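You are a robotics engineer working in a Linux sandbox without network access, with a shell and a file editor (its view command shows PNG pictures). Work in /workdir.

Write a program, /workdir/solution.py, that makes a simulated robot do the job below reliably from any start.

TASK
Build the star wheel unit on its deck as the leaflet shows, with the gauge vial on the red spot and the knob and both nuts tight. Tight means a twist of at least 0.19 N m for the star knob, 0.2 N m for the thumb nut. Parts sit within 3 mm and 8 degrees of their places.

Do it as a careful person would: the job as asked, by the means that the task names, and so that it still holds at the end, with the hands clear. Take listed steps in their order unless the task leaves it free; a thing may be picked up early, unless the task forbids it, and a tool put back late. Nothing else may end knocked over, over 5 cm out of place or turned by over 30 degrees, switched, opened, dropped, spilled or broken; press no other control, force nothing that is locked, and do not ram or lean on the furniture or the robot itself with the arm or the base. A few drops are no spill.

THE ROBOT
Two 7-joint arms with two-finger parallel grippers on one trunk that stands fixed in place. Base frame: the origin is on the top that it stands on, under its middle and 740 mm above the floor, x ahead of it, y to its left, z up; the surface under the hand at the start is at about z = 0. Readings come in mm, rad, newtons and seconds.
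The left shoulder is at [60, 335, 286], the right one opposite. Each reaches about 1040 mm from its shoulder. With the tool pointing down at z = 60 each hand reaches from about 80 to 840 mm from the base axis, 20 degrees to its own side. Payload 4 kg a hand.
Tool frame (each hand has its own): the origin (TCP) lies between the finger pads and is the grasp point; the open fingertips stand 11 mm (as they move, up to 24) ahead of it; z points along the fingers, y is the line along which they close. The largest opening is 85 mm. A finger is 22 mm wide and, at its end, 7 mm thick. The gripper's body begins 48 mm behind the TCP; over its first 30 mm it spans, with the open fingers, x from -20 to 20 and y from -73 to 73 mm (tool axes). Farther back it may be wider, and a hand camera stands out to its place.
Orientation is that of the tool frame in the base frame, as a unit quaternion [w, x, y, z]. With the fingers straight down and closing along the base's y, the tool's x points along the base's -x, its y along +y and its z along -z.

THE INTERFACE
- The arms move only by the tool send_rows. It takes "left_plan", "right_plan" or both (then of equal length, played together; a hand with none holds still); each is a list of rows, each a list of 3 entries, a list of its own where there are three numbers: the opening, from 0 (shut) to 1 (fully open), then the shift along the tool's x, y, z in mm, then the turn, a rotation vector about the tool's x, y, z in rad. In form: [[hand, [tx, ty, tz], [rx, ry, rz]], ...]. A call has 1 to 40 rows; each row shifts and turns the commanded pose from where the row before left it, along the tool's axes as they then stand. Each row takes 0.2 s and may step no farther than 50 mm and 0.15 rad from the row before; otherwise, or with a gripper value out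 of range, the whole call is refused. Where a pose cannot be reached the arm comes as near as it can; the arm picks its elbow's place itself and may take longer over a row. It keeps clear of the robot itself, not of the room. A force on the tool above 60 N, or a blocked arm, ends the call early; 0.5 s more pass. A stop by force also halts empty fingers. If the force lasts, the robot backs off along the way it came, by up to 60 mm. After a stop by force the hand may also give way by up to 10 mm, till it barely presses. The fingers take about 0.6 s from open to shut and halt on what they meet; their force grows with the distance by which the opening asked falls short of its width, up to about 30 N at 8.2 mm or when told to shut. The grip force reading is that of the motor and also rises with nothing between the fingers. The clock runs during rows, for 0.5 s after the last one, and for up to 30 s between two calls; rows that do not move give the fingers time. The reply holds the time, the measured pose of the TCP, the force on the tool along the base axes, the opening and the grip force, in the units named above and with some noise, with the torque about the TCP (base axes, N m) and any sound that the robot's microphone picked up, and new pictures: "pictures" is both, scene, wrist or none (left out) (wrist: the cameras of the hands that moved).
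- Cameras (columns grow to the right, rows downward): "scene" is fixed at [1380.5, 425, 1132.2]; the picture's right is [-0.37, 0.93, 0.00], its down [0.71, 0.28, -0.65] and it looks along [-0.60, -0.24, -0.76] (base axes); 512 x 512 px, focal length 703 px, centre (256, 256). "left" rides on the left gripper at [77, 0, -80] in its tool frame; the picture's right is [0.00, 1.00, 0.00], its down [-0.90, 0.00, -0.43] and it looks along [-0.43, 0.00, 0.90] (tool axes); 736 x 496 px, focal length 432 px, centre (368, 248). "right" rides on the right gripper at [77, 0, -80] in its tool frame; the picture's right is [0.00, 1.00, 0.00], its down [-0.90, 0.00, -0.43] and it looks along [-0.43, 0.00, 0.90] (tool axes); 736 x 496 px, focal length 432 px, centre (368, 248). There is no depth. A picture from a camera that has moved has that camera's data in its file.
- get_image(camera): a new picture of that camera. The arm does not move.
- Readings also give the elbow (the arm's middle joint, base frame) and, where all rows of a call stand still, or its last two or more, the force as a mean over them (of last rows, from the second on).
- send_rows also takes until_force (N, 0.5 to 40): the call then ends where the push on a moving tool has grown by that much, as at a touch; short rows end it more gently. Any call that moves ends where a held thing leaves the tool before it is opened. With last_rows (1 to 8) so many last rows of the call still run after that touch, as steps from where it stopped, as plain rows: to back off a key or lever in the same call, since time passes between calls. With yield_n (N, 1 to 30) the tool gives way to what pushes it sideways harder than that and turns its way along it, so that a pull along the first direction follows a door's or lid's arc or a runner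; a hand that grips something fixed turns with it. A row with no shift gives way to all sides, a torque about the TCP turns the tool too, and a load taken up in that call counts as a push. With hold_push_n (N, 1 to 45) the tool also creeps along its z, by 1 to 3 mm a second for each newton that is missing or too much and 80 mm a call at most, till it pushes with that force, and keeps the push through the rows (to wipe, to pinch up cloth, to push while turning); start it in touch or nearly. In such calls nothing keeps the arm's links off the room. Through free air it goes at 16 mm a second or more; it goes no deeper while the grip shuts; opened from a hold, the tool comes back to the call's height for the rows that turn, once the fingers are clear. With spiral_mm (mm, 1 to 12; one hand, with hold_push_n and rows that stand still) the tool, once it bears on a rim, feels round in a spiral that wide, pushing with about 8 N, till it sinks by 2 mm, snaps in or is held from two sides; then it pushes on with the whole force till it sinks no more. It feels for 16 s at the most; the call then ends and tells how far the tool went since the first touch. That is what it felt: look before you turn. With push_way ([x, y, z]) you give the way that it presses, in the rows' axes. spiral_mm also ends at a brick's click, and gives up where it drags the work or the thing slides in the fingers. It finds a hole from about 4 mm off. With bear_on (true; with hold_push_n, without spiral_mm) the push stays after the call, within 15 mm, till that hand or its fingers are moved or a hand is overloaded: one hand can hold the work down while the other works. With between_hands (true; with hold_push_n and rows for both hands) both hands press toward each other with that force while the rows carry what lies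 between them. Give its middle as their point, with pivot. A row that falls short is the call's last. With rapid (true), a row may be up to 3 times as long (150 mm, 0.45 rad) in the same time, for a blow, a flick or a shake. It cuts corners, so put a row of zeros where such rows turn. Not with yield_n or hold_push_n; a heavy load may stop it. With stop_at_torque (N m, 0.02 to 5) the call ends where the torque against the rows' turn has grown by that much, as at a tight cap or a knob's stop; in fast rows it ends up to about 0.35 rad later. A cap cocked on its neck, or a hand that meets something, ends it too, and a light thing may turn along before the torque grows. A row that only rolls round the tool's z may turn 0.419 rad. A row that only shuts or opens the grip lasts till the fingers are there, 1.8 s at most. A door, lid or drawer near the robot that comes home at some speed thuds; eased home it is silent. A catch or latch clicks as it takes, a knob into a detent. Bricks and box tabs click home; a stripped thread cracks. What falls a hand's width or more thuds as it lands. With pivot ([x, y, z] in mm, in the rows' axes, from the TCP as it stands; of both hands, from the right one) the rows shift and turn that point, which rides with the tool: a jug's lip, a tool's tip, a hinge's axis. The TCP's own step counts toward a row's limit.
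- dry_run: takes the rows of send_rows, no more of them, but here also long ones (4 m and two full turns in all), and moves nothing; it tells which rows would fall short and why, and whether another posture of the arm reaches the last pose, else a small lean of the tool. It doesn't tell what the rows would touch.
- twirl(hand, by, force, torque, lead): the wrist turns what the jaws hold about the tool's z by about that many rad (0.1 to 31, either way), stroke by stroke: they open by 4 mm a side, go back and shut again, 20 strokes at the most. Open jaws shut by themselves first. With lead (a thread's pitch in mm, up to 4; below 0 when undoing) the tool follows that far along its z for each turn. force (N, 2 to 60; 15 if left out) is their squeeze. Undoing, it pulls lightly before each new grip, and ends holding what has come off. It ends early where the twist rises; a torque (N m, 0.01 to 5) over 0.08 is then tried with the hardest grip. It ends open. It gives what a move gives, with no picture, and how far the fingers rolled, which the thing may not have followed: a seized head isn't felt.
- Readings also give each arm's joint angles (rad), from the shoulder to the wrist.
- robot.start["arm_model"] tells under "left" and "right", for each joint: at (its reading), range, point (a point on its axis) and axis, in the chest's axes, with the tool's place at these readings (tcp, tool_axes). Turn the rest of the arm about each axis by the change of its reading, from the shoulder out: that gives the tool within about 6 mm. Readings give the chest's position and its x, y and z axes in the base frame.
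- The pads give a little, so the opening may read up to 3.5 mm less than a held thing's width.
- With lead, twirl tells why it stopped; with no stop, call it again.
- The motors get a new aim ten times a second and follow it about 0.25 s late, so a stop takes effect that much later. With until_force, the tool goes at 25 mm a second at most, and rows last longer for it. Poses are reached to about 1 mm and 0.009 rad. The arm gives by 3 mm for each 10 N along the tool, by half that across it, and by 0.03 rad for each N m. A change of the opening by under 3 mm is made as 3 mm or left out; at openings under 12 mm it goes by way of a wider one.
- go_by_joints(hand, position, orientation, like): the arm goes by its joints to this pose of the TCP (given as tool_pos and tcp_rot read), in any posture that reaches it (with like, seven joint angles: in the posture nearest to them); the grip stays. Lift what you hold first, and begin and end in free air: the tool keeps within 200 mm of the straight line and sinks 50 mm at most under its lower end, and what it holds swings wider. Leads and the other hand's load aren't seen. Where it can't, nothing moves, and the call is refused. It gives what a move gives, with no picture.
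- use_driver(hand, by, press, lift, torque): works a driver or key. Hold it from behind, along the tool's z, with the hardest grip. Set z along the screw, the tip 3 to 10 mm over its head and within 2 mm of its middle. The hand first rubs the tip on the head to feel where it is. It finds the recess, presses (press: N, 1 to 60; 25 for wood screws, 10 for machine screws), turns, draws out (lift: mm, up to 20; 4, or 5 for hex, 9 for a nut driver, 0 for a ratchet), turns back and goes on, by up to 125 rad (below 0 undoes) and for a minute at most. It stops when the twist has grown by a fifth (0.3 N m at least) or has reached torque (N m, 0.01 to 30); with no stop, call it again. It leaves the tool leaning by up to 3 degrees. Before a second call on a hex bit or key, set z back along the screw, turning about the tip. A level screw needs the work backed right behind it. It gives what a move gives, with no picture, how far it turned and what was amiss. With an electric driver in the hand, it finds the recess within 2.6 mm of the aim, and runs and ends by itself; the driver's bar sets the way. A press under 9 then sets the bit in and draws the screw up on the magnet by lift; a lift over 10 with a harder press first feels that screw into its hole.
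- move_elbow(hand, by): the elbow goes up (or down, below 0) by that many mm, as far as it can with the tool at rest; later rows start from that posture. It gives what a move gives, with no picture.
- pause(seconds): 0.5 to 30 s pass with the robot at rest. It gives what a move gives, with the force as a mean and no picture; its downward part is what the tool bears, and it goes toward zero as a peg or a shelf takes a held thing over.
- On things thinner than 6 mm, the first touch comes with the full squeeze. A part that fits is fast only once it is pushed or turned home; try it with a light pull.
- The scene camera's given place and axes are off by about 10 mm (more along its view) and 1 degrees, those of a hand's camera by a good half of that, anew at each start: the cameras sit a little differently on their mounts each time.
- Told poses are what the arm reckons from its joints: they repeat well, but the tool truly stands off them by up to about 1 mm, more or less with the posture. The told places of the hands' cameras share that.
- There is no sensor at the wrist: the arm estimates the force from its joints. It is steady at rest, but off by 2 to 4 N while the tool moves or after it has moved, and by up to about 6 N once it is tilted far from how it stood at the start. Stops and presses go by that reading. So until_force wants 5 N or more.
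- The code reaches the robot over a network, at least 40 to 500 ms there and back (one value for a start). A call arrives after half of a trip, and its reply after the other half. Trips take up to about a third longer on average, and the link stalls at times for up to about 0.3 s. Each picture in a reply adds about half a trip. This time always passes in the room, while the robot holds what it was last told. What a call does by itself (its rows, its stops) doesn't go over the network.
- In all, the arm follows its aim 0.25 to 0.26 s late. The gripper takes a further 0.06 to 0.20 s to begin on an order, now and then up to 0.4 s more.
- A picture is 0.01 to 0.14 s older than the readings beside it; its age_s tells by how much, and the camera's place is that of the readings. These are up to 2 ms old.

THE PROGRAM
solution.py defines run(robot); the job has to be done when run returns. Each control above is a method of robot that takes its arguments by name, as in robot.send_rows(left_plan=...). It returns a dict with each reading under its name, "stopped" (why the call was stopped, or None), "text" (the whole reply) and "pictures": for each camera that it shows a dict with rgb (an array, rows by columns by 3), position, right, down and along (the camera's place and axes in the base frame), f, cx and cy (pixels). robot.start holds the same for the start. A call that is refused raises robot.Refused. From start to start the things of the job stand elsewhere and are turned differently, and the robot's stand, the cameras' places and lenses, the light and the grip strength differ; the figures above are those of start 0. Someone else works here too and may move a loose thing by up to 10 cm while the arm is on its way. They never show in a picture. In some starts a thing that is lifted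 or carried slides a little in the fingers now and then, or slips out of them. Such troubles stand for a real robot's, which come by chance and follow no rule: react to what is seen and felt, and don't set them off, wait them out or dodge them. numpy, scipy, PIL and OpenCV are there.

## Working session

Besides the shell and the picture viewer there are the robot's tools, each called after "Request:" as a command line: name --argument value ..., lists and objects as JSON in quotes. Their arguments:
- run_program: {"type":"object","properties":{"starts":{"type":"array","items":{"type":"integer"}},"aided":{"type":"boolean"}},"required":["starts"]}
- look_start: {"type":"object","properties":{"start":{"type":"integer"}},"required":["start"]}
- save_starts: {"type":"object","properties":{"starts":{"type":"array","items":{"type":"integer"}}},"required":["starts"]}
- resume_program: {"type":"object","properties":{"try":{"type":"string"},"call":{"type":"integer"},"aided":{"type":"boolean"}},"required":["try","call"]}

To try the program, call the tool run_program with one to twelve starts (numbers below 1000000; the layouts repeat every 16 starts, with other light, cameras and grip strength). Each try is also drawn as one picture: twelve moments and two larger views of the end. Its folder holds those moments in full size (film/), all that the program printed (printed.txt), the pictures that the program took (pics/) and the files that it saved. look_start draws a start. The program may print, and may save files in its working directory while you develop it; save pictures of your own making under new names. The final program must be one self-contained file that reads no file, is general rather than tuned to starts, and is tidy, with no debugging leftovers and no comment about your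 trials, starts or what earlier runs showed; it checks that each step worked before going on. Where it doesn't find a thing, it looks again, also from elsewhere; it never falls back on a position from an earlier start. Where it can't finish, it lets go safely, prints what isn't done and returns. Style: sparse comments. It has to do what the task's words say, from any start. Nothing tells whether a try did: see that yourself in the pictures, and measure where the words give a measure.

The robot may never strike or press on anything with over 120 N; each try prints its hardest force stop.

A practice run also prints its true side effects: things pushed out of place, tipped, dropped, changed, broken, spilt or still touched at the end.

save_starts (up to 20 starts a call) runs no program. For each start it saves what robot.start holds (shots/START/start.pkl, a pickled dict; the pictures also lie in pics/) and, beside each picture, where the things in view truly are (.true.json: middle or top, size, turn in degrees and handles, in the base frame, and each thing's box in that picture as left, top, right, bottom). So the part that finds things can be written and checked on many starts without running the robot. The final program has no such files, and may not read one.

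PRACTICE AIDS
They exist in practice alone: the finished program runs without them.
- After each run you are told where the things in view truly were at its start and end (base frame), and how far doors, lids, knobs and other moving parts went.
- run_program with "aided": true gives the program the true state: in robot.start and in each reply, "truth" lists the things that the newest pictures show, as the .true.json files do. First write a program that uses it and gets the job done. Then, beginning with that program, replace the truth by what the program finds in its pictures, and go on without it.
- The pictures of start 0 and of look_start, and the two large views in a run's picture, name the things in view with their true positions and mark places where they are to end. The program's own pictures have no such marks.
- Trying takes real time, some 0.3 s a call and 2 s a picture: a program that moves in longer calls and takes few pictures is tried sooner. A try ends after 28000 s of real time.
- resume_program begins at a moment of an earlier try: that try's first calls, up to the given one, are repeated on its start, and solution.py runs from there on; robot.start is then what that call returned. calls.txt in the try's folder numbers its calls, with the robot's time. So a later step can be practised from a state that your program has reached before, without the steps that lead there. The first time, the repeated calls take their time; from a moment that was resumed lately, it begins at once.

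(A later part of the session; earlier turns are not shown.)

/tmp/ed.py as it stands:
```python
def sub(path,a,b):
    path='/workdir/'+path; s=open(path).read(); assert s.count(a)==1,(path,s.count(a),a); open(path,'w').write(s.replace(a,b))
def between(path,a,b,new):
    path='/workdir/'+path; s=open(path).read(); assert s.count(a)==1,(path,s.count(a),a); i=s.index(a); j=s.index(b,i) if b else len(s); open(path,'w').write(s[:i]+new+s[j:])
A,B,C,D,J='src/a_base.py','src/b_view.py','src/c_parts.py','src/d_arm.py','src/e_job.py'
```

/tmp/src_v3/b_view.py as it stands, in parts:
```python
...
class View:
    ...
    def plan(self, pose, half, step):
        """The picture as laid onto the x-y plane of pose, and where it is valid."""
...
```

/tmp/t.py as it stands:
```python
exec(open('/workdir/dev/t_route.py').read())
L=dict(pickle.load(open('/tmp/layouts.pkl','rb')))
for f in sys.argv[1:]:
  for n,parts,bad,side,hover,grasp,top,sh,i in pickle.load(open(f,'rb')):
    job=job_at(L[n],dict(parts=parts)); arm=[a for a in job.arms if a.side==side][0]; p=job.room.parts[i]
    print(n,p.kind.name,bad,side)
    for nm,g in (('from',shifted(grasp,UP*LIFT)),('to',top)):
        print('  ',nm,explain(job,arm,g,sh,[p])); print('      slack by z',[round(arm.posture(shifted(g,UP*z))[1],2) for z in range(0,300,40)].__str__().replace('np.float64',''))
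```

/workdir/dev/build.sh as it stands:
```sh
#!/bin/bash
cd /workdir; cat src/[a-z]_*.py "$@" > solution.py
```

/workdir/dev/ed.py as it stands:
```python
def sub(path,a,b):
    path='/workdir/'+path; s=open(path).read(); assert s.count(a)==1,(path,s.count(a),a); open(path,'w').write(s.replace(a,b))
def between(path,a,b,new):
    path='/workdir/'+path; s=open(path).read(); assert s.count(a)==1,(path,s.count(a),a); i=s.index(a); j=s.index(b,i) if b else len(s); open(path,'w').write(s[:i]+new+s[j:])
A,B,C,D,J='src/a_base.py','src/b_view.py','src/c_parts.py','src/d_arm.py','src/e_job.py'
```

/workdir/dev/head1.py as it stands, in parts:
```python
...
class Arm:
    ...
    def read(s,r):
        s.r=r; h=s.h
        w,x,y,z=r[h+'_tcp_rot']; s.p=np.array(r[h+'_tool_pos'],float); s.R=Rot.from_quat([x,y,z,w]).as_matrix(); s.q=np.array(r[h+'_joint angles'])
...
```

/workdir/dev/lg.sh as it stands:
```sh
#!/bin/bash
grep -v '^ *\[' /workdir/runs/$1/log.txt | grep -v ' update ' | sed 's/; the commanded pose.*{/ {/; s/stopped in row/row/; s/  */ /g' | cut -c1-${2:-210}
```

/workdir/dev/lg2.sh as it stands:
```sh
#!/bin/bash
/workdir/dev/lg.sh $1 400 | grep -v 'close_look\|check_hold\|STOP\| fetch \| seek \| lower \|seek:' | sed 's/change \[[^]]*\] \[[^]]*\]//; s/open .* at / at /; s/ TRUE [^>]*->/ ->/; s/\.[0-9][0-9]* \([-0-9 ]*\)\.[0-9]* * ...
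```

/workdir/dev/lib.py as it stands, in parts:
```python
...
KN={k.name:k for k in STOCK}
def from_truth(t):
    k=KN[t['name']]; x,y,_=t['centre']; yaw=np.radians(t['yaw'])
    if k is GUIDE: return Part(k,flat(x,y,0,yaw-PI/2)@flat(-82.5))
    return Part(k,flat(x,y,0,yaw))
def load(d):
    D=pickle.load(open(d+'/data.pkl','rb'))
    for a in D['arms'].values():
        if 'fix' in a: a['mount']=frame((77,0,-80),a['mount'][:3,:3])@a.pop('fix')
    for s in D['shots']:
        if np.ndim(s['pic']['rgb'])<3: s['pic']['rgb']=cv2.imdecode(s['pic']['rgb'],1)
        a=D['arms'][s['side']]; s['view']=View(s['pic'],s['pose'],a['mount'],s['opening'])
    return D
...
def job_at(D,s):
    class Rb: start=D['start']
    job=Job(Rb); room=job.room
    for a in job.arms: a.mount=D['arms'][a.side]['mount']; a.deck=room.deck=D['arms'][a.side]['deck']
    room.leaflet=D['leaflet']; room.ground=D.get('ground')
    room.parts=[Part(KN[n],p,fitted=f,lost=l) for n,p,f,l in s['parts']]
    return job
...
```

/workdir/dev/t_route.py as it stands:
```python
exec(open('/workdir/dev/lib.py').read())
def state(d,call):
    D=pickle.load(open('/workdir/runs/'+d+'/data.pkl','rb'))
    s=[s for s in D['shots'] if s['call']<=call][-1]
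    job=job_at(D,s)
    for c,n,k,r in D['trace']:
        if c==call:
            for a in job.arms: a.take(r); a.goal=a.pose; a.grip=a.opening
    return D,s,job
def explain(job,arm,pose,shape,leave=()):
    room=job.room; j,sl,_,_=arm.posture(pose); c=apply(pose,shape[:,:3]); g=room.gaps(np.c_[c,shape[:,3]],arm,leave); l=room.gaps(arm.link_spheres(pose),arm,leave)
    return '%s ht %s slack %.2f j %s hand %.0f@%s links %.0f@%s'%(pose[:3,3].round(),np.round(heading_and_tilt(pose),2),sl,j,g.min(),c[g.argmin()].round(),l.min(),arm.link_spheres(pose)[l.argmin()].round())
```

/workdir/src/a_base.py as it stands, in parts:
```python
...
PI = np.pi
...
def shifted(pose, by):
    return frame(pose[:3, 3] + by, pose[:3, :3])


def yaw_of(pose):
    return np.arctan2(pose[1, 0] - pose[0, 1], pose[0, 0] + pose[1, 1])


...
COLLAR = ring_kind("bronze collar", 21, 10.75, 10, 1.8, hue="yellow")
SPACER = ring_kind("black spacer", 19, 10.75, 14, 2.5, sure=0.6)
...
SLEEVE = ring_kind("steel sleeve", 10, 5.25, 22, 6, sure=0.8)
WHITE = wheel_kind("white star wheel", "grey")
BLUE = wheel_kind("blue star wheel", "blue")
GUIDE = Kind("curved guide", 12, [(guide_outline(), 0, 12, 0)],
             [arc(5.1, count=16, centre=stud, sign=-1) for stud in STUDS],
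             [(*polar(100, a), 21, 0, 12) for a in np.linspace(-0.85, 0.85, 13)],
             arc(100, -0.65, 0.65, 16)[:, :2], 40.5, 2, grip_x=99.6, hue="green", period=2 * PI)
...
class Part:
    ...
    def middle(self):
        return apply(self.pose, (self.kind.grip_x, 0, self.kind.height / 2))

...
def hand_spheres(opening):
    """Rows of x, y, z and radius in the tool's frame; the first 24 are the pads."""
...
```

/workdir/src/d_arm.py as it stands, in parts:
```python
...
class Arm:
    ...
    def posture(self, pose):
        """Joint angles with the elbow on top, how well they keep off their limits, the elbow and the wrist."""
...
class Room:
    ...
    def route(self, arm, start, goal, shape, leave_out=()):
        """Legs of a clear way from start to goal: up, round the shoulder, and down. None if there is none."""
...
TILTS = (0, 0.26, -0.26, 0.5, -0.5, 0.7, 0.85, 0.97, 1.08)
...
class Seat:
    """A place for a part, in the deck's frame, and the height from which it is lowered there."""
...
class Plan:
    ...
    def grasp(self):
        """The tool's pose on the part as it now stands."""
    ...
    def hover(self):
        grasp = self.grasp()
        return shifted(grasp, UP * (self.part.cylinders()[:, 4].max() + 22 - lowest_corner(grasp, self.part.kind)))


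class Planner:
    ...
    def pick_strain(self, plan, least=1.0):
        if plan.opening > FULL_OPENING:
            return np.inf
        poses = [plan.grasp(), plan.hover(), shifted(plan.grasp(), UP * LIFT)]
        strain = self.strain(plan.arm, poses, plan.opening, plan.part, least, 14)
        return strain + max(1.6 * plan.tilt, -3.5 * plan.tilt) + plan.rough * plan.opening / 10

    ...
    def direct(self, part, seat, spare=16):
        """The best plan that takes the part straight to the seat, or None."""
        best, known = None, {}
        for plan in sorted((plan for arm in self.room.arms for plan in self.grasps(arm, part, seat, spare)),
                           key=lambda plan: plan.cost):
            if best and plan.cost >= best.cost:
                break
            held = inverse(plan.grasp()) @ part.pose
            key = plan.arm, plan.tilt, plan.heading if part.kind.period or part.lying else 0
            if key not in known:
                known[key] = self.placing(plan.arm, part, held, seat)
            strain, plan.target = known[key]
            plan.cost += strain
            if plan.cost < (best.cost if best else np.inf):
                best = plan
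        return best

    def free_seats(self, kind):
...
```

```bash
cd /workdir && python3 /tmp/t.py /tmp/bad_m0.pkl /tmp/bad_m8.pkl; cat > /tmp/t3.py <<'E'
exec(open('/workdir/dev/t_route.py').read())
L=dict(pickle.load(open('/tmp/layouts.pkl','rb')))
for n,at in((15,(577,-202)),(10,(349,-273))):
    D=L[n]; job=job_at(D,dict(parts=[])); room=job.room; room.parts=[from_truth(t) for t in D['truth'] if t['name'] in KN]
    p=[q for q in room.parts if q.kind is GUIDE][0]; print(n,p.middle,room.leaflet[:3,3],np.degrees(yaw_of(room.leaflet))); p.pose=shifted(p.pose,np.r_[at-p.middle[:2],0]); room.parts=[q for q in room.parts if q.kind not in(COLLAR,WHITE,BLUE,SPACER,SLEEVE)]
    for arm in job.arms:
        for h in (PI/2,-PI/2):
            for tilt in TILTS[:5]:
                pl=Plan(arm,p,Seat(GUIDE,None,0),yaw_of(p.pose)+h,tilt,8)
                if arm.posture(pl.grasp())[1]>0: print(arm.side,'%.1f'%job.planner.pick_strain(pl),explain(job,arm,pl.grasp(),hand_spheres(48),[p]))
E
python3 /tmp/t3.py
```

```text
5 clamp disc (IN)(CARRY) left
   from [ 424. -360.   67.] ht [ 2.84 -0.5 ] slack 0.38 j [1.24 1.18 0.   0.75 0.49 0.97 1.97] hand 13@[ 368. -408.  139.] links 19@[165.  24. 420.  73.]
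      slack by z [(0.38), (0.34), (0.28), (0.19), (0.08), (-0.05), (-0.19), (-0.36)]
   to [602.   2. 136.] ht [ 0.79 -0.5 ] slack 0.30 j [ 0.33  1.11  0.    0.68 -0.45  1.59 -1.07] hand 9@[599.  -7. 109.] links 71@[179. 289. 349.  60.]
      slack by z [(0.3), (0.21), (0.11), (-0.01), (-0.18), (-0.32), (-0.5), (-0.69)]
12 clamp disc (via) right
   from [ 90. 222.  66.] ht [2.84 0.7 ] slack 0.33 j [ 1.15  0.92  0.    1.52 -0.86  1.01  2.27] hand 26@[ 80. 250.  56.] links 42@[174. -76. 499.  73.]
      slack by z [(0.33), (0.4), (0.47), (0.5), (0.54), (0.56), (0.53), (0.44)]
   to [597.   6. 136.] ht [-1.05  0.7 ] slack 0.43 j [ 0.86  1.1   0.    0.81  0.65  1.52 -2.04] hand 10@[606.   4. 110.] links 58@[465. 141. 390.  56.]
      slack by z [(0.43), (0.37), (0.29), (0.2), (0.09), (-0.06), (-0.22), (-0.41)]
13 thumb nut (via) left
   from [ 582. -159.   77.] ht [-0.75  0.  ] slack 0.02 j [ 0.75  1.27  0.    0.38  0.    1.49 -0.  ] hand 44@[ 582. -159.  387.] links 60@[158. 238. 328.  60.]
      slack by z [(0.02), (-0.05), (-0.14), (-0.25), (-0.37), (-0.52), (-0.68), (-0.86)]
   to [672.  76. 106.] ht [-0.52  0.  ] slack 0.49 j [0.39 1.03 0.   0.82 0.   1.29 0.13] hand 11@[667.  82.  68.] links 76@[171. 284. 358.  60.]
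      slack by z [(0.49), (0.4), (0.29), (0.16), (0.01), (-0.16), (-0.34), (-0.55)]
15 [ 608.3 -263.9    6. ] [537.43  44.56   0.81] -178.54387588195385
left inf [ 576. -202.   27.] ht [ 3.12 -0.26] slack 0.36 j [0.88 1.2  0.   0.73 0.23 1.05 2.18] hand -15@[ 576. -152.   57.] links 62@[ 465. -163.  344.   56.]
left inf [ 574. -202.   27.] ht [ 3.12 -0.5 ] slack 0.42 j [0.97 1.12 0.   1.02 0.59 0.78 1.82] hand -8@[ 567. -152.   56.] links 70@[132. 226. 347.  60.]
left inf [ 576. -202.   27.] ht [-0.02  0.26] slack 0.36 j [ 0.88  1.2   0.    0.73  0.23  1.05 -0.96] hand -15@[ 576. -152.   57.] links 62@[ 465. -163.  344.   56.]
left inf [ 574. -202.   27.] ht [-0.02  0.5 ] slack 0.42 j [ 0.97  1.12  0.    1.02  0.59  0.78 -1.33] hand -8@[ 567. -152.   56.] links 70@[132. 226. 347.  60.]
right inf [ 577. -202.   25.] ht [-0.02  0.  ] slack 0.52 j [ 0.24  0.85  0.    1.53 -0.    0.76 -0.26] hand -16@[ 639. -179.  185.] links 88@[ 162. -305.  378.   60.]
right inf [ 576. -202.   27.] ht [-0.02  0.26] slack 0.13 j [ 0.29  0.76  0.    1.83  0.25  0.32 -0.53] hand -15@[ 576. -152.   57.] links 94@[ 152. -303.  388.   60.]
right inf [ 578. -202.   27.] ht [-0.02 -0.26] slack 0.75 j [ 0.21  1.01  0.    1.19 -0.06  1.2  -0.2 ] hand -17@[ 680. -180.  165.] links 63@[ 616. -212.  356.   56.]
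right inf [ 580. -202.   27.] ht [-0.02 -0.5 ] slack 0.32 j [ 0.19  1.22  0.    0.79 -0.1   1.63 -0.18] hand -16@[ 604. -149.   69.] links 12@[ 682. -213.  321.   56.]
10 [ 307.79 -227.74    6.  ] [ 600.5  -191.91    0.68] 89.90504390217103
left inf [ 348. -270.   27.] ht [ 1.76 -0.5 ] slack 0.01 j [ 1.05  0.9   0.    1.58 -0.7   0.24 -2.16] hand -16@[ 397. -237.   69.] links 69@[197.  91. 503.  73.]
left inf [ 349. -273.   25.] ht [-1.38  0.  ] slack 0.54 j [1.12 1.14 0.   0.86 0.   1.15 0.26] hand -29@[ 384. -329.  185.] links 54@[170. 100. 404.  69.]
left inf [ 349. -272.   27.] ht [-1.38  0.26] slack 0.42 j [ 1.09  0.97  0.    1.29 -0.12  0.64  0.38] hand -16@[ 399. -249.   73.] links 60@[194.  74. 484.  73.]
left inf [ 348. -270.   27.] ht [-1.38  0.5 ] slack 0.01 j [ 1.05  0.9   0.    1.58 -0.7   0.24  0.98] hand -16@[ 397. -237.   69.] links 69@[197.  91. 503.  73.]
right inf [ 349. -273.   25.] ht [1.76 0.  ] slack 0.05 j [ 0.2   0.57  0.    2.35 -0.    0.22  1.57] hand -16@[ 402. -263.   73.] links 54@[ 134. -316.  404.   60.]
right inf [ 349. -274.   27.] ht [1.76 0.26] slack 0.05 j [-0.07  0.6   0.    2.32 -0.74  0.38  2.55] hand -25@[ 362. -340.  278.] links 6@[ 297. -348.  633.   77.]
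right inf [ 349. -272.   27.] ht [ 1.76 -0.26] slack 0.11 j [0.46 0.6  0.   2.32 0.73 0.38 0.6 ] hand -16@[ 399. -249.   73.] links 75@[ 131. -295.  401.   60.]
right inf [ 348. -270.   27.] ht [ 1.76 -0.5 ] slack 0.19 j [0.67 0.7  0.   2.25 0.84 0.61 0.3 ] hand -16@[ 397. -237.   69.] links 96@[ 131. -274.  393.   60.]
right inf [ 349. -273.   25.] ht [-1.38  0.  ] slack 0.05 j [ 0.2   0.57  0.    2.35 -0.    0.22 -1.57] hand -29@[ 384. -329.  185.] links 54@[ 134. -316.  404.   60.]
right inf [ 349. -272.   27.] ht [-1.38  0.26] slack 0.05 j [ 0.46  0.6   0.    2.32  0.73  0.38 -2.55] hand -16@[ 399. -249.   73.] links 75@[ 131. -295.  401.   60.]
right inf [ 349. -274.   27.] ht [-1.38 -0.26] slack 0.10 j [-0.07  0.6   0.    2.32 -0.74  0.38 -0.6 ] hand -33@[ 392. -369.  165.] links 6@[ 297. -348.  633.   77.]
right inf [ 350. -276.   27.] ht [-1.38 -0.5 ] slack 0.19 j [-0.28  0.7   0.    2.25 -0.84  0.61 -0.3 ] hand -46@[ 378. -422.  299.] links -52@[ 321. -405.  607.   77.]
```

```bash
cd /workdir && cat > /tmp/e7.py <<'E'
exec(open('/workdir/dev/ed.py').read())
sub(D,'''            if plan.cost < (best.cost if best else np.inf):
                best = plan
''','''            if plan.cost < (best.cost if best else np.inf):
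                if self.room.route(plan.arm, plan.arm.parking, plan.hover(), hand_spheres(plan.opening)):
                    best = plan
''')
E
python3 /tmp/e7.py; (timeout 570 python3 dev/t_mc.py m 0 0 8 > /tmp/o1 2>&1 & timeout 570 python3 dev/t_mc.py m 2 8 16 > /tmp/o2 2>&1; wait); cat /tmp/o1 /tmp/o2; dev/build.sh dev/x_log.py dev/x_drop.py
```

```text
0  45s
8  50s
1  37s
2  42s
3  49s
4  45s
5  50s
15 gui0:NONE[ 577. -202.] 66s
6 gui0:l(via) 51s
7  45s
9 via0:NONE[1060.  -63.] via0:NONE[1042.  -50.] 55s
10 gui0:NONE[ 329. -278.] 41s
11  34s
12 whe0:NONE[1031.  105.] whe0:NONE[1054.  163.] 44s
13 MAIN thumb nut(via) 36s
14  46s
```

Request:
run_program --starts '[68,72,66,77]' --aided true

```text
start 68: the program ran to its end; ended at 807 s after 463 calls; force stops 0; side effects: star knob is still touched; picture: runs/030_start68/film.png
truly, at the start (base frame, mm): bronze collar middle [381.0, 201.0, 5.0], turned -42.0 degrees; white star wheel middle [620.0, 290.0, 11.0], turned 88.0 degrees; black spacer middle [409.0, -123.0, 7.0], turned -19.0 degrees; blue star wheel middle [792.0, 6.0, 11.0], turned 148.0 degrees; curved guide middle [158.0, -111.0, 6.0], turned 63.0 degrees; red gauge vial middle [884.0, -138.0, 39.0], turned -5.0 degrees; clamp disc middle [488.0, 185.0, 5.0], turned -140.0 degrees; steel sleeve middle [274.0, -11.0, 11.0], turned -98.0 degrees; steel sleeve middle [406.0, -52.0, 11.0], turned 167.0 degrees; star knob middle [334.0, -39.0, 14.0], turned -135.0 degrees; thumb nut middle [318.0, 120.0, 13.0], turned 75.0 degrees; thumb nut middle [220.0, 86.0, 13.0], turned 100.0 degrees; leaflet middle [550.0, -289.0, 133.0], turned -180.0 degrees
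truly, at the end (base frame, mm): bronze collar middle [381.0, 201.0, 5.0], turned -42.0 degrees; white star wheel middle [620.0, 290.0, 11.0], turned 88.0 degrees; black spacer middle [409.0, -123.0, 7.0], turned -19.0 degrees; blue star wheel middle [792.0, 6.0, 11.0], turned 148.0 degrees; curved guide middle [158.0, -111.0, 6.0], turned 63.0 degrees; red gauge vial middle [310.0, -98.0, 39.0], turned -131.0 degrees; clamp disc middle [488.0, 185.0, 5.0], turned -140.0 degrees; steel sleeve middle [270.0, -20.0, 11.0], turned -98.0 degrees; steel sleeve middle [406.0, -52.0, 11.0], turned 167.0 degrees; star knob middle [351.0, 20.0, 55.0], turned -171.0 degrees; thumb nut middle [318.0, 120.0, 13.0], turned 75.0 degrees; leaflet middle [550.0, -289.0, 133.0], turned -180.0 degrees
time 807.3 calls 463 real 704

start 72: the program ran to its end; ended at 591 s after 283 calls; force stops 0; side effects: none; picture: runs/030_start72/film.png
truly, at the start (base frame, mm): bronze collar middle [489.0, -21.0, 5.0], turned 163.0 degrees; white star wheel middle [215.0, 317.0, 11.0], turned 121.0 degrees; black spacer middle [370.0, -334.0, 7.0], turned -146.0 degrees; blue star wheel middle [412.0, 277.0, 11.0], turned 93.0 degrees; curved guide middle [236.0, -259.0, 6.0], turned 88.0 degrees; red gauge vial middle [404.0, 466.0, 39.0], turned 75.0 degrees; clamp disc middle [446.0, -138.0, 5.0], turned 4.0 degrees; steel sleeve middle [224.0, -120.0, 11.0], turned -179.0 degrees; steel sleeve middle [307.0, -139.0, 11.0], turned 16.0 degrees; star knob middle [450.0, -270.0, 14.0], turned -117.0 degrees; thumb nut middle [366.0, -188.0, 13.0], turned 116.0 degrees; thumb nut middle [572.0, -282.0, 13.0], turned -104.0 degrees; leaflet middle [639.0, 50.0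, 133.0], turned -90.0 degrees
truly, at the end (base frame, mm): bronze collar middle [489.0, -21.0, 5.0], turned 163.0 degrees; white star wheel middle [215.0, 317.0, 11.0], turned 121.0 degrees; black spacer middle [370.0, -334.0, 7.0], turned -146.0 degrees; blue star wheel middle [412.0, 277.0, 11.0], turned 93.0 degrees; curved guide middle [236.0, -259.0, 6.0], turned 88.0 degrees; red gauge vial middle [404.0, 466.0, 39.0], turned 75.0 degrees; clamp disc middle [330.0, -270.0, 5.0], turned -11.0 degrees; steel sleeve middle [329.0, 370.0, 11.0], turned -104.0 degrees; steel sleeve middle [488.0, -287.0, 11.0], turned -15.0 degrees; star knob middle [410.0, -270.0, 14.0], turned -116.0 degrees; thumb nut middle [368.0, -191.0, 13.0], turned -142.0 degrees; thumb nut middle [572.0, -282.0, 13.0], turned -104.0 degrees; leaflet middle [639.0, 50.0, 133.0], turned -90.0 degrees
time 591.0 calls 283 real 455

start 66: the program ran to its end; ended at 668 s after 427 calls; force stops 0; side effects: none; picture: runs/030_start66/film.png
truly, at the start (base frame, mm): bronze collar middle [346.0, 273.0, 5.0], turned 158.0 degrees; white star wheel middle [894.0, 132.0, 11.0], turned 168.0 degrees; black spacer middle [657.0, 160.0, 7.0], turned 56.0 degrees; blue star wheel middle [905.0, -93.0, 11.0], turned -30.0 degrees; curved guide middle [284.0, -197.0, 6.0], turned -98.0 degrees; red gauge vial middle [777.0, 127.0, 39.0], turned 112.0 degrees; clamp disc middle [513.0, -115.0, 5.0], turned -26.0 degrees; steel sleeve middle [231.0, -4.0, 11.0], turned 56.0 degrees; steel sleeve middle [328.0, 110.0, 11.0], turned -86.0 degrees; star knob middle [304.0, -33.0, 14.0], turned 112.0 degrees; thumb nut middle [489.0, 244.0, 13.0], turned -6.0 degrees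; thumb nut middle [356.0, 29.0, 13.0], turned 108.0 degrees; leaflet middle [598.0, -302.0, 133.0], turned 177.0 degrees
truly, at the end (base frame, mm): bronze collar middle [346.0, 273.0, 5.0], turned 158.0 degrees; white star wheel middle [894.0, 132.0, 11.0], turned 168.0 degrees; black spacer middle [657.0, 160.0, 7.0], turned 56.0 degrees; blue star wheel middle [905.0, -93.0, 11.0], turned -30.0 degrees; curved guide middle [284.0, -197.0, 6.0], turned -98.0 degrees; red gauge vial middle [777.0, 127.0, 39.0], turned 112.0 degrees; clamp disc middle [360.0, -19.0, 5.0], turned 20.0 degrees; steel sleeve middle [231.0, -4.0, 11.0], turned 56.0 degrees; steel sleeve middle [763.0, -111.0, 11.0], turned -124.0 degrees; star knob middle [360.0, 139.0, 14.0], turned -144.0 degrees; thumb nut middle [801.0, 21.0, 13.0], turned -136.0 degrees; thumb nut middle [560.0, 220.0, 13.0], turned 138.0 degrees; leaflet middle [598.0, -302.0, 133.0], turned 177.0 degrees
time 668.1 calls 427 real 595

start 77: the program ran to its end; ended at 568 s after 321 calls; force stops 0; side effects: none; picture: runs/030_start77/film.png
truly, at the start (base frame, mm): bronze collar middle [374.0, 38.0, 5.0], turned -163.0 degrees; white star wheel middle [757.0, 223.0, 11.0], turned 149.0 degrees; black spacer middle [521.0, 278.0, 7.0], turned -163.0 degrees; blue star wheel middle [854.0, 49.0, 11.0], turned -1.0 degrees; curved guide middle [241.0, -138.0, 6.0], turned 159.0 degrees; red gauge vial middle [879.0, -62.0, 39.0], turned 118.0 degrees; clamp disc middle [209.0, 76.0, 5.0], turned -69.0 degrees; steel sleeve middle [404.0, -49.0, 11.0], turned -12.0 degrees; steel sleeve middle [564.0, 176.0, 11.0], turned -18.0 degrees; star knob middle [298.0, 160.0,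 14.0], turned -34.0 degrees; thumb nut middle [713.0, -153.0, 13.0], turned -164.0 degrees; thumb nut middle [582.0, -159.0, 13.0], turned 67.0 degrees; leaflet middle [640.0, -314.0, 133.0], turned -179.0 degrees
truly, at the end (base frame, mm): bronze collar middle [374.0, 38.0, 5.0], turned -163.0 degrees; white star wheel middle [757.0, 223.0, 11.0], turned 149.0 degrees; black spacer middle [825.0, -95.0, 7.0], turned -146.0 degrees; blue star wheel middle [854.0, 49.0, 11.0], turned -1.0 degrees; curved guide middle [241.0, -138.0, 6.0], turned 159.0 degrees; red gauge vial middle [601.0, 220.0, 39.0], turned -103.0 degrees; clamp disc middle [209.0, 76.0, 5.0], turned -69.0 degrees; steel sleeve middle [361.0, 140.0, 11.0], turned 3.0 degrees; steel sleeve middle [778.0, -54.0, 11.0], turned 14.0 degrees; star knob middle [281.0, -21.0, 14.0], turned -48.0 degrees; thumb nut middle [401.0, -100.0, 13.0], turned -149.0 degrees; thumb nut middle [582.0, -159.0, 13.0], turned 67.0 degrees; leaflet middle [640.0, -314.0, 133.0], turned -179.0 degrees
time 568.3 calls 321 real 481
```

```bash
cd /workdir && for s in 68 72 66 77; do echo "--- $s"; dev/lg2.sh 030_start$s 150 60 | grep -v 'take_stock\|spare 16 cost [0-9.]* $'; done
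```

```text
--- 68
 307.8 #149 === DROPPED knob
 318.6 #155 inspect knob [703 -41 14] 0 s0.67 LEAN180 -> knob [703 -42 14] 0 s0.71 LEAN180 TRUE [703, -42, 14.0] yaw -141.0 tilt 180 
 318.6 #155 choose -> left knob head 0.52 tilt 0.78 spare 8 cost 3.31 RELAY 
 403.4 #193 inspect knob [351 58 23] 90 s0.77 LEAN90 -> knob [351 58 23] 90 s0.68 LEAN90 TRUE [351, 60, 23.0] yaw -180.0 tilt 90 
 403.4 #193 choose -> left knob head 0.00 tilt 0.00 spare 16 cost 4.46 RELAY 
 466.4 #235 inspect knob [302 -76 23] 40 s0.70 LEAN90 -> knob [301 -77 23] 30 s0.68 LEAN90 TRUE [302, -77, 23.0] yaw 125.0 tilt 90 
 466.4 #235 choose -> left knob head -2.62 tilt 0.65 spare 16 cost 2.07 RELAY 
 533.4 #277 inspect knob [350 19 14] 48 s0.68 -> knob [351 19 14] 48 s0.78 TRUE [351, 19, 14.0] yaw -171.0 tilt 0 
 533.4 #277 === UPRIGHT
 556.8 #296 === NO DROP POSE
 556.8 #296 put_aside: left
 569.6 #306 put_aside left -> 
 591.0 #325 === NO DROP POSE
 591.0 #325 put_aside: left
 603.1 #335 put_aside left -> 
 633.3 #351 === DROPPED vial
 655.5 #364 inspect vial [ 320 -123 15] -60 s0.93 LEAN90 -> vial [ 320 -123 15] -60 s0.91 LEAN90 TRUE [320, -124, 15.0] yaw 30.0 tilt 90 
 655.5 #364 choose -> left vial head -1.05 tilt 0.00 spare 16 cost 4.60 RELAY 
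 714.4 #402 inspect vial [590 182 15] -20 s0.77 LEAN90 -> vial [590 183 15] -20 s0.79 LEAN90 TRUE [590, 183, 15.0] yaw 74.0 tilt 90 
 714.4 #402 choose -> left vial head -0.35 tilt -0.39 spare 16 cost 3.73 RELAY 
 779.1 #444 inspect vial [310 -98 39] 0 s0.93 -> vial [308 -98 39] 0 s0.95 TRUE [310, -98, 39.0] yaw -131.0 tilt 0 
 779.1 #444 === UPRIGHT
 807.3 #463 === NO DROP POSE
 807.3 #463 put_aside: left
 807.3 #463 put_aside !! there is no room to put the knob down
 807.3 #463 === GAVE UP there is no room to put the knob down
 807.3 #463 put_aside: left
 807.3 #463 put_aside !! there is no room to put the knob down
 807.3 #463 retry there is no room to put the knob down
 807.3 #463 put_aside: left
 807.3 #463 put_aside !! there is no room to put the knob down
 807.3 #463 retry there is no room to put the knob down
 807.3 #463 put_aside: left
 807.3 #463 put_aside !! there is no room to put the knob down
 807.3 #463 retry there is no room to put the knob down
 807.3 #463 put_aside: left
 807.3 #463 put_aside !! there is no room to put the knob down
 807.3 #463 retry there is no room to put the knob down
 807.3 #463 put_aside: left
 807.3 #463 put_aside !! there is no room to put the knob down
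 807.3 #463 retry there is no room to put the knob down
 807.3 #463 put_aside: left
 807.3 #463 put_aside !! there is no room to put the knob down
 807.3 #463 retry there is no room to put the knob down
--- 72
 206.5 #79 === NO DROP POSE
 206.5 #79 put_aside: left
 227.4 #89 put_aside left -> 
 258.1 #104 === DROPPED nut
 281.2 #114 inspect nut [ 516 -222 12] 150 s0.73 LEAN90 -> nut [ 516 -223 12] 150 s0.77 LEAN90 TRUE [515, -224, 13.0] yaw 60.0 tilt 90 
 281.2 #114 choose -> left nut head 2.62 tilt -0.52 spare 16 cost 4.29 RELAY 
 358.2 #151 inspect nut [ 367 -191 13] -0 s0.89 -> nut [ 368 -191 13] 0 s0.83 TRUE [368, -191, 13.0] yaw -142.0 tilt 0 
 358.2 #151 === UPRIGHT
 380.0 #165 === NO DROP POSE
 380.0 #165 put_aside: right
 395.9 #175 put_aside right -> 
 433.9 #196 === NO DROP POSE
 433.9 #196 put_aside: left
 454.4 #206 put_aside left -> 
 485.4 #223 === NO DROP POSE
 485.4 #223 put_aside: left
 501.2 #233 put_aside left -> 
 525.8 #250 === NO DROP POSE
 525.8 #250 put_aside: left
 538.4 #257 put_aside left -> 
 571.0 #276 === DROPPED sleeve
 591.0 #283 inspect sleeve [ 488 -286 11] 0 s0.96 -> sleeve [ 488 -286 11] 0 s0.88 TRUE [488, -287, 11.0] yaw -15.0 tilt 0 
 591.0 #283 === UPRIGHT
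--- 66
 200.2 #99 === DROPPED knob
 214.9 #108 inspect knob [931 51 14] 31 s0.69 -> knob [936 51 14] 0 s0.65 LEAN180 TRUE [935, 52, 14.0] yaw 95.0 tilt 180 
 214.9 #108 choose -> left knob head -0.52 tilt 0.78 spare 16 cost 3.08 RELAY 
 264.7 #142 inspect knob [403 185 23] 180 s0.71 LEAN90 -> knob [403 184 23] 180 s0.75 LEAN90 TRUE [401, 184, 23.0] yaw 90.0 tilt 90 
 264.7 #142 choose -> right knob head -3.14 tilt -0.39 spare 16 cost 2.89 RELAY 
 339.7 #187 inspect knob [560 222 14] 39 s0.83 -> knob [561 221 14] 39 s0.84 TRUE [561, 221, 14.0] yaw -129.0 tilt 0 
 339.7 #187 === UPRIGHT
 343.9 #189 retry the nut has been moved
 367.8 #209 === DROPPED nut
 377.6 #215 inspect nut [758 30 13] 0 s0.89 LEAN180 -> nut [758 30 13] 0 s0.91 LEAN180 TRUE [758, 30, 13.0] yaw 153.0 tilt 180 
 377.6 #215 choose -> left nut head 0.52 tilt 0.78 spare 16 cost 2.39 RELAY 
 430.4 #251 inspect nut [410 176 12] -100 s0.73 LEAN90 -> nut [410 176 12] -100 s0.79 LEAN90 TRUE [409, 177, 12.0] yaw 165.0 tilt 90 
 430.4 #251 choose -> left nut head -1.75 tilt -0.52 spare 16 cost 2.74 RELAY 
 482.9 #284 inspect nut [802 20 13] -0 s0.98 -> nut [802 21 13] 0 s0.85 TRUE [801, 21, 13.0] yaw -136.0 tilt 0 
 482.9 #284 === UPRIGHT
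 511.5 #305 === NO DROP POSE
 511.5 #305 put_aside: left
 525.4 #316 put_aside left -> 
 545.8 #334 === NO DROP POSE
 545.8 #334 put_aside: left
 557.8 #343 put_aside left -> 
 584.0 #363 === DROPPED sleeve
 598.3 #372 inspect sleeve [ 764 -110 11] 0 s0.97 -> sleeve [ 763 -110 11] 0 s0.88 TRUE [763, -111, 11.0] yaw -124.0 tilt 0 
 598.3 #372 === UPRIGHT
 624.5 #394 === NO DROP POSE
 624.5 #394 put_aside: left
 636.7 #403 put_aside left -> 
 655.5 #417 === NO DROP POSE
 655.5 #417 put_aside: left
 668.1 #427 put_aside left -> 
--- 77
 207.7 #93 === DROPPED black spacer
 218.7 #99 inspect black spacer [825 -96 7] 0 s0.84 -> black spacer [825 -96 7] 0 s0.82 TRUE [825, -95, 7.0] yaw -146.0 tilt 0 
 218.7 #99 === UPRIGHT
 251.9 #120 === DROPPED sleeve
 262.9 #126 inspect sleeve [778 -54 11] 0 s0.94 -> sleeve [778 -53 11] 0 s0.87 TRUE [778, -54, 11.0] yaw 14.0 tilt 0 
 262.9 #126 === UPRIGHT
 291.1 #146 === DROPPED vial
 300.9 #152 inspect vial [631 213 15] -20 s0.81 LEAN90 -> vial [631 214 15] -20 s0.82 LEAN90 TRUE [632, 214, 15.0] yaw 72.0 tilt 90 
 300.9 #152 choose -> left vial head -0.35 tilt -0.13 spare 16 cost 3.77 RELAY 
 361.4 #185 inspect vial [ 524 -129 15] -140 s0.80 LEAN90 -> vial [ 525 -127 15] -140 s0.79 LEAN90 TRUE [523, -126, 15.0] yaw 129.0 tilt 90 
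 361.4 #185 choose -> left vial head 0.70 tilt 0.39 spare 16 cost 1.02 RELAY 
 414.8 #214 inspect vial [601 219 38] 0 s0.98 -> vial [602 220 38] 0 s0.90 TRUE [601, 220, 39.0] yaw -103.0 tilt 0 
 414.8 #214 === UPRIGHT
 439.8 #233 === NO DROP POSE
 439.8 #233 put_aside: left
 451.9 #241 put_aside left -> 
 476.3 #260 === NO DROP POSE
 476.3 #260 put_aside: left
 487.5 #267 put_aside left -> 
 517.0 #288 === NO DROP POSE
 517.0 #288 put_aside: right
 532.1 #298 put_aside right -> 
 556.4 #314 === NO DROP POSE
 556.4 #314 put_aside: left
 568.3 #321 put_aside left -> 
```

```bash
cd /workdir; wc -l src/*; cat dev/build.sh; cat src/a_base.py
```

```text
  284 src/a_base.py
  261 src/b_view.py
  299 src/c_parts.py
  530 src/d_arm.py
  512 src/e_job.py
 1886 total
#!/bin/bash
cd /workdir; cat src/[a-z]_*.py "$@" > solution.py
"""Builds the star wheel unit on its deck, in the order of the leaflet.

Lengths are in mm and angles in rad. Poses are 4 x 4 matrices in the base frame.
"""
from contextlib import suppress
from dataclasses import dataclass, replace
from itertools import permutations

import cv2
import numpy as np
from scipy.optimize import least_squares
from scipy.spatial.transform import Rotation

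PI = np.pi
UP = np.array([0.0, 0.0, 1.0])


class Trouble(Exception):
    """A step that could not be done."""


# ---------------------------------------------------------------- geometry

def wrap(angle, period=2 * PI):
    return (angle + period / 2) % period - period / 2


def rot_z(angle):
    c, s = np.cos(angle), np.sin(angle)
    return np.array([[c, -s, 0], [s, c, 0], [0, 0, 1.0]])


def rot_y(angle):
    c, s = np.cos(angle), np.sin(angle)
    return np.array([[c, 0, s], [0, 1.0, 0], [-s, 0, c]])


def frame(position=(0, 0, 0), rotation=np.eye(3)):
    pose = np.eye(4)
    pose[:3, :3], pose[:3, 3] = rotation, position
    return pose


def flat(x=0.0, y=0.0, z=0.0, yaw=0.0):
    return frame((x, y, z), rot_z(yaw))


def twist(six):
    return frame(six[:3], Rotation.from_rotvec(six[3:]).as_matrix())


def inverse(pose):
    return frame(-pose[:3, 3] @ pose[:3, :3], pose[:3, :3].T)


def apply(pose, points):
    return np.asarray(points, float) @ pose[:3, :3].T + pose[:3, 3]


def shifted(pose, by):
    return frame(pose[:3, 3] + by, pose[:3, :3])


def yaw_of(pose):
    return np.arctan2(pose[1, 0] - pose[0, 1], pose[0, 0] + pose[1, 1])


def lean_of(pose):
    return np.arccos(np.clip(pose[2, 2], -1, 1))


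def apart(a, b):
    return np.hypot(*(a[:2, 3] - b[:2, 3]))


def aim(heading, tilt):
    """Tool axes with the camera toward heading and the fingers leaning that way by tilt."""
    return rot_z(heading) @ rot_y(-tilt) @ np.diag([1.0, -1.0, -1.0])


def heading_and_tilt(pose):
    heading = np.arctan2(pose[0, 1], -pose[1, 1])
    return heading, np.arctan2(pose[:3, 2] @ rot_z(heading)[:, 0], -pose[2, 2])


def polar(radius, angle):
    return np.stack([radius * np.cos(angle), radius * np.sin(angle)], -1)


# ---------------------------------------------------------------- the parts

def arc(radius, start=0.0, end=2 * PI, count=48, centre=(0, 0), sign=1):
    """A piece of outline, as rows of x, y and the outward normal."""
    angles = start + (np.arange(count) + 0.5) / count * (end - start)
    return np.c_[polar(radius, angles) + centre, polar(sign, angles)]


def segment(a, b, count):
    a, b = np.array(a, float), np.array(b, float)
    normal = (b - a)[::-1] * (1, -1) / np.linalg.norm(b - a)
    return np.c_[a + np.linspace(0.08, 0.92, count)[:, None] * (b - a), np.tile(normal, (count, 1))]


def rectangle(x0, x1, y0, y1, count):
    corners = [(x0, y0), (x1, y0), (x1, y1), (x0, y1)]
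    return np.vstack([segment(corners[i - 1], corners[i], count) for i in range(4)])


def star_outline():
    pieces = []
    for a in np.arange(8) * PI / 4:
        pieces += [arc(66, a + 0.27, a + PI / 4 - 0.27, 5),
                   arc(15.65, a + PI - 1.45, a + PI + 1.45, 11, polar(64, a), -1)]
    return np.vstack(pieces)


def guide_outline():
    return np.vstack([arc(120, -0.93, 0.93, 44), arc(79.7, -0.92, 0.92, 32, sign=-1),
                      segment(polar(120, 0.979), polar(80, 0.979), 8),
                      segment(polar(80, -0.979), polar(120, -0.979), 8)])


def knob_outline():
    angles = np.arange(70) * 2 * PI / 70
    points = polar(20.7 + 1.9 * np.cos(7 * angles), angles)
    normals = (np.roll(points, -1, 0) - np.roll(points, 1, 0))[:, ::-1] * (1, -1)
    return np.c_[points, normals / np.linalg.norm(normals, axis=1, keepdims=True)]


# The deck's frame lies on its top at the shaft, with x toward the red spot.
DECK_TOP = 12.0
SPOT = np.array([64.0, 0.0])
STUDS = polar(104.0, np.radians([44.0, -44.0]))
SHAFT_TOP, STUD_TOP = 88.0, 46.0
DECK_BOX = (-84.4, 134.1, -124.2, 124.2)
DECK_EDGES = rectangle(*DECK_BOX, 30)
SPOT_EDGES = arc(15.25, count=60, centre=SPOT)
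LABEL_EDGES = rectangle(-82.1, -65.85, 25.0, 95.05, 10)

# The leaflet's frame lies at the middle of its foot, with x toward the deck.
LEAFLET_HALF, LEAFLET_RUN, LEAFLET_TOP, LEAFLET_DEPTH = 212.0, 154.0, 265.0, 195.0


@dataclass(eq=False)
class Kind:
    name: str
    height: float
    layers: list        # (top outline, bottom, top, how much wider below), the most telling one first
    holes: list         # outlines in the top face
    solids: list        # upright cylinders (x, y, radius, bottom, top)
    face: np.ndarray    # points on the top of the first layer
    width: float        # between the fingers
    grip_z: float       # height of the fingertips
    grip_x: float = 0
    hue: str = "grey"
    period: float = 0   # turn that repeats the outline; 0 for a round part
    pitch: float = 0    # of its thread
    bore: float = 0     # radius of the hole underneath
    sure: float = 0.7   # score from which a sighting is believed
    leans: tuple = ()   # in which it can come to rest, other than upright

    @property
    def size(self):
        return max(self.width, self.height)


def circle(radius):
    return arc(radius, count=16)[:, :2]


def ring_kind(name, radius, bore, height, grip_z, **more):
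    return Kind(name, height, [(arc(radius - 0.2), 0.7, height, 0.1)], [arc(bore + 0.05, count=24, sign=-1)],
                [(0, 0, radius, 0, height)], circle((radius + bore + 1) / 2), 2 * radius, grip_z,
                bore=bore, leans=(PI / 2,), **more)


def wheel_kind(name, hue):
    teeth = [(*polar(55, a), 12.5, 0, 10) for a in (np.arange(8) + 0.5) * PI / 4]
    return Kind(name, 22, [(star_outline(), 0, 10, 0), (arc(21.85), 10, 22, 0.1)],
                [rectangle(-8.3, 8.3, -8.3, 8.3, 6) * (1, 1, -1, -1)],
                [(0, 0, 49, 0, 10), (0, 0, 22, 10, 22), *teeth], circle(41), 44, 12, hue=hue, period=PI / 4)


COLLAR = ring_kind("bronze collar", 21, 10.75, 10, 1.8, hue="yellow")
SPACER = ring_kind("black spacer", 19, 10.75, 14, 2.5, sure=0.6)
DISC = ring_kind("clamp disc", 21, 5.25, 10, 1.8)
SLEEVE = ring_kind("steel sleeve", 10, 5.25, 22, 6, sure=0.8)
WHITE = wheel_kind("white star wheel", "grey")
BLUE = wheel_kind("blue star wheel", "blue")
GUIDE = Kind("curved guide", 12, [(guide_outline(), 0, 12, 0)],
             [arc(5.1, count=16, centre=stud, sign=-1) for stud in STUDS],
             [(*polar(100, a), 21, 0, 12) for a in np.linspace(-0.85, 0.85, 13)],
             arc(100, -0.65, 0.65, 16)[:, :2], 40.5, 2, grip_x=99.6, hue="green", period=2 * PI)
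NUT = Kind("thumb nut", 26, [(arc(11.35), 14.5, 26, 1.1), (arc(8, count=24), 0.3, 14, 0)], [],
           [(0, 0, 12.3, 14.5, 26), (0, 0, 7.7, 0, 14.5)], circle(6), 24.5, 13, pitch=1.25, bore=4.6,
           leans=(1.26, PI / 2, PI))
KNOB = Kind("star knob", 28, [(knob_outline(), 15, 28, 0.7), (arc(10, count=24), 0.3, 14, 0)], [],
            [(0, 0, 23, 14, 28), (0, 0, 11, 0, 14)], circle(11), 45, 13, period=2 * PI / 7, pitch=1.5, bore=5.6,
            sure=0.64, leans=(0.95, PI / 2, PI))
VIAL = Kind("red gauge vial", 77, [(arc(9.5, count=56), 65, 77, 0.4), (arc(15), 0.3, 57, 0)], [],
            [(0, 0, 15, 0, 60), (0, 0, 10, 60, 77)], circle(5), 20, 65, hue="red", leans=(PI / 2,))
STOCK = {BLUE: 1, WHITE: 1, GUIDE: 1, VIAL: 1, COLLAR: 1, KNOB: 1, DISC: 1, SPACER: 1, SLEEVE: 2, NUT: 2}


@dataclass(eq=False)
class Part:
    kind: Kind
    pose: np.ndarray
    score: float = 0
    fitted: bool = False
    lost: bool = False
    tight: bool = False

    @property
    def upright(self):
        return lean_of(self.pose) <= 0.6

    @property
    def lying(self):
        return 0.6 < lean_of(self.pose) < 2.6

    @property
    def axis_heading(self):
        return np.arctan2(self.pose[1, 2], self.pose[0, 2])

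    @property
    def middle(self):
        return apply(self.pose, (self.kind.grip_x, 0, self.kind.height / 2))

    @property
    def pinch(self):
        """The middle of what the fingers take hold of."""
        return apply(self.pose, (self.kind.grip_x, 0, (self.kind.grip_z + self.kind.height) / 2))

    @property
    def grip_point(self):
        """The point under the pinch, level with the part's lowest point."""
        return np.r_[self.pinch[:2], self.cylinders()[:, 3].min()]

    def lose(self, near, how):
        """Marks the part to be looked for round that place, and gives the trouble to raise."""
        self.pose = flat(*near[:2]) @ flat(-self.kind.grip_x)
        self.fitted, self.lost = False, True
        return Trouble("the %s %s" % (self.kind.name, how))

    def cylinders(self):
        """Upright cylinders round the part."""
        x, y, radius, bottom, top = np.array(self.kind.solids, float).T
        middles, half = apply(self.pose, np.c_[x, y, (bottom + top) / 2]), (top - bottom) / 2
        slant = np.hypot(*self.pose[:2, 2])
        reach = half * abs(self.pose[2, 2]) + radius * slant
        return np.c_[middles[:, :2], np.hypot(radius, half * slant), middles[:, 2] - reach, middles[:, 2] + reach]


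def resting(kind, lean, spin):
    """The pose of a part that rests on the x-y plane with its middle over the origin, leaning toward x."""
    part = Part(kind, frame(rotation=rot_y(lean) @ rot_z(spin)))
    return shifted(part.pose, -np.r_[part.middle[:2], part.grip_point[2]])


# ---------------------------------------------------------------- the hand's shape

def tip_ahead(opening):
    """How far the fingertips stand ahead of the TCP."""
    return np.sqrt(57.15 ** 2 - (opening / 2 - 5) ** 2) - 32.5


def hand_spheres(opening):
    """Rows of x, y, z and radius in the tool's frame; the first 24 are the pads."""
    tip, half = tip_ahead(opening), opening / 2
    pad = [(x, half + 3.5, tip - back, 3.5) for x in (-7.5, 0, 7.5) for back in (3.5, 13, 24, 35)]
    finger = [(0, half + 6.5, tip - back, 6.5) for back in (18, 27, 36)]
    finger += [(x, half + out, tip - 51, 9) for x in (-7, 7) for out in (3, 14, 26)]
    for k in (0.33, 0.66, 1):
        z = tip - 53 + k * (-29 - tip)
        finger += [(0, half + 26 + k * (36 - half), z, 10)]
        finger += [(x, half + 3 + k * (10 - half), z, 7) for x in (-12, 12)]
    body = [(x, y, -60, 10) for x in (-8, 8) for y in (-12, 0, 12)]
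    body += [(0, -22, -84, 22), (0, 22, -84, 22), (0, 0, -128, 42), (0, 0, -170, 42), (0, 0, -215, 45),
             (0, 0, -260, 48), (0, 0, -310, 55), (82, 0, -103, 24), (50, 0, -120, 12), (62, -24, -160, 27),
             (62, 24, -160, 27), (-44, 0, -98, 19), (-44, 0, -115, 19)]
    mirror = (1, -1, 1, 1)
    return np.vstack([pad, np.multiply(pad, mirror), finger, np.multiply(finger, mirror), body])
```

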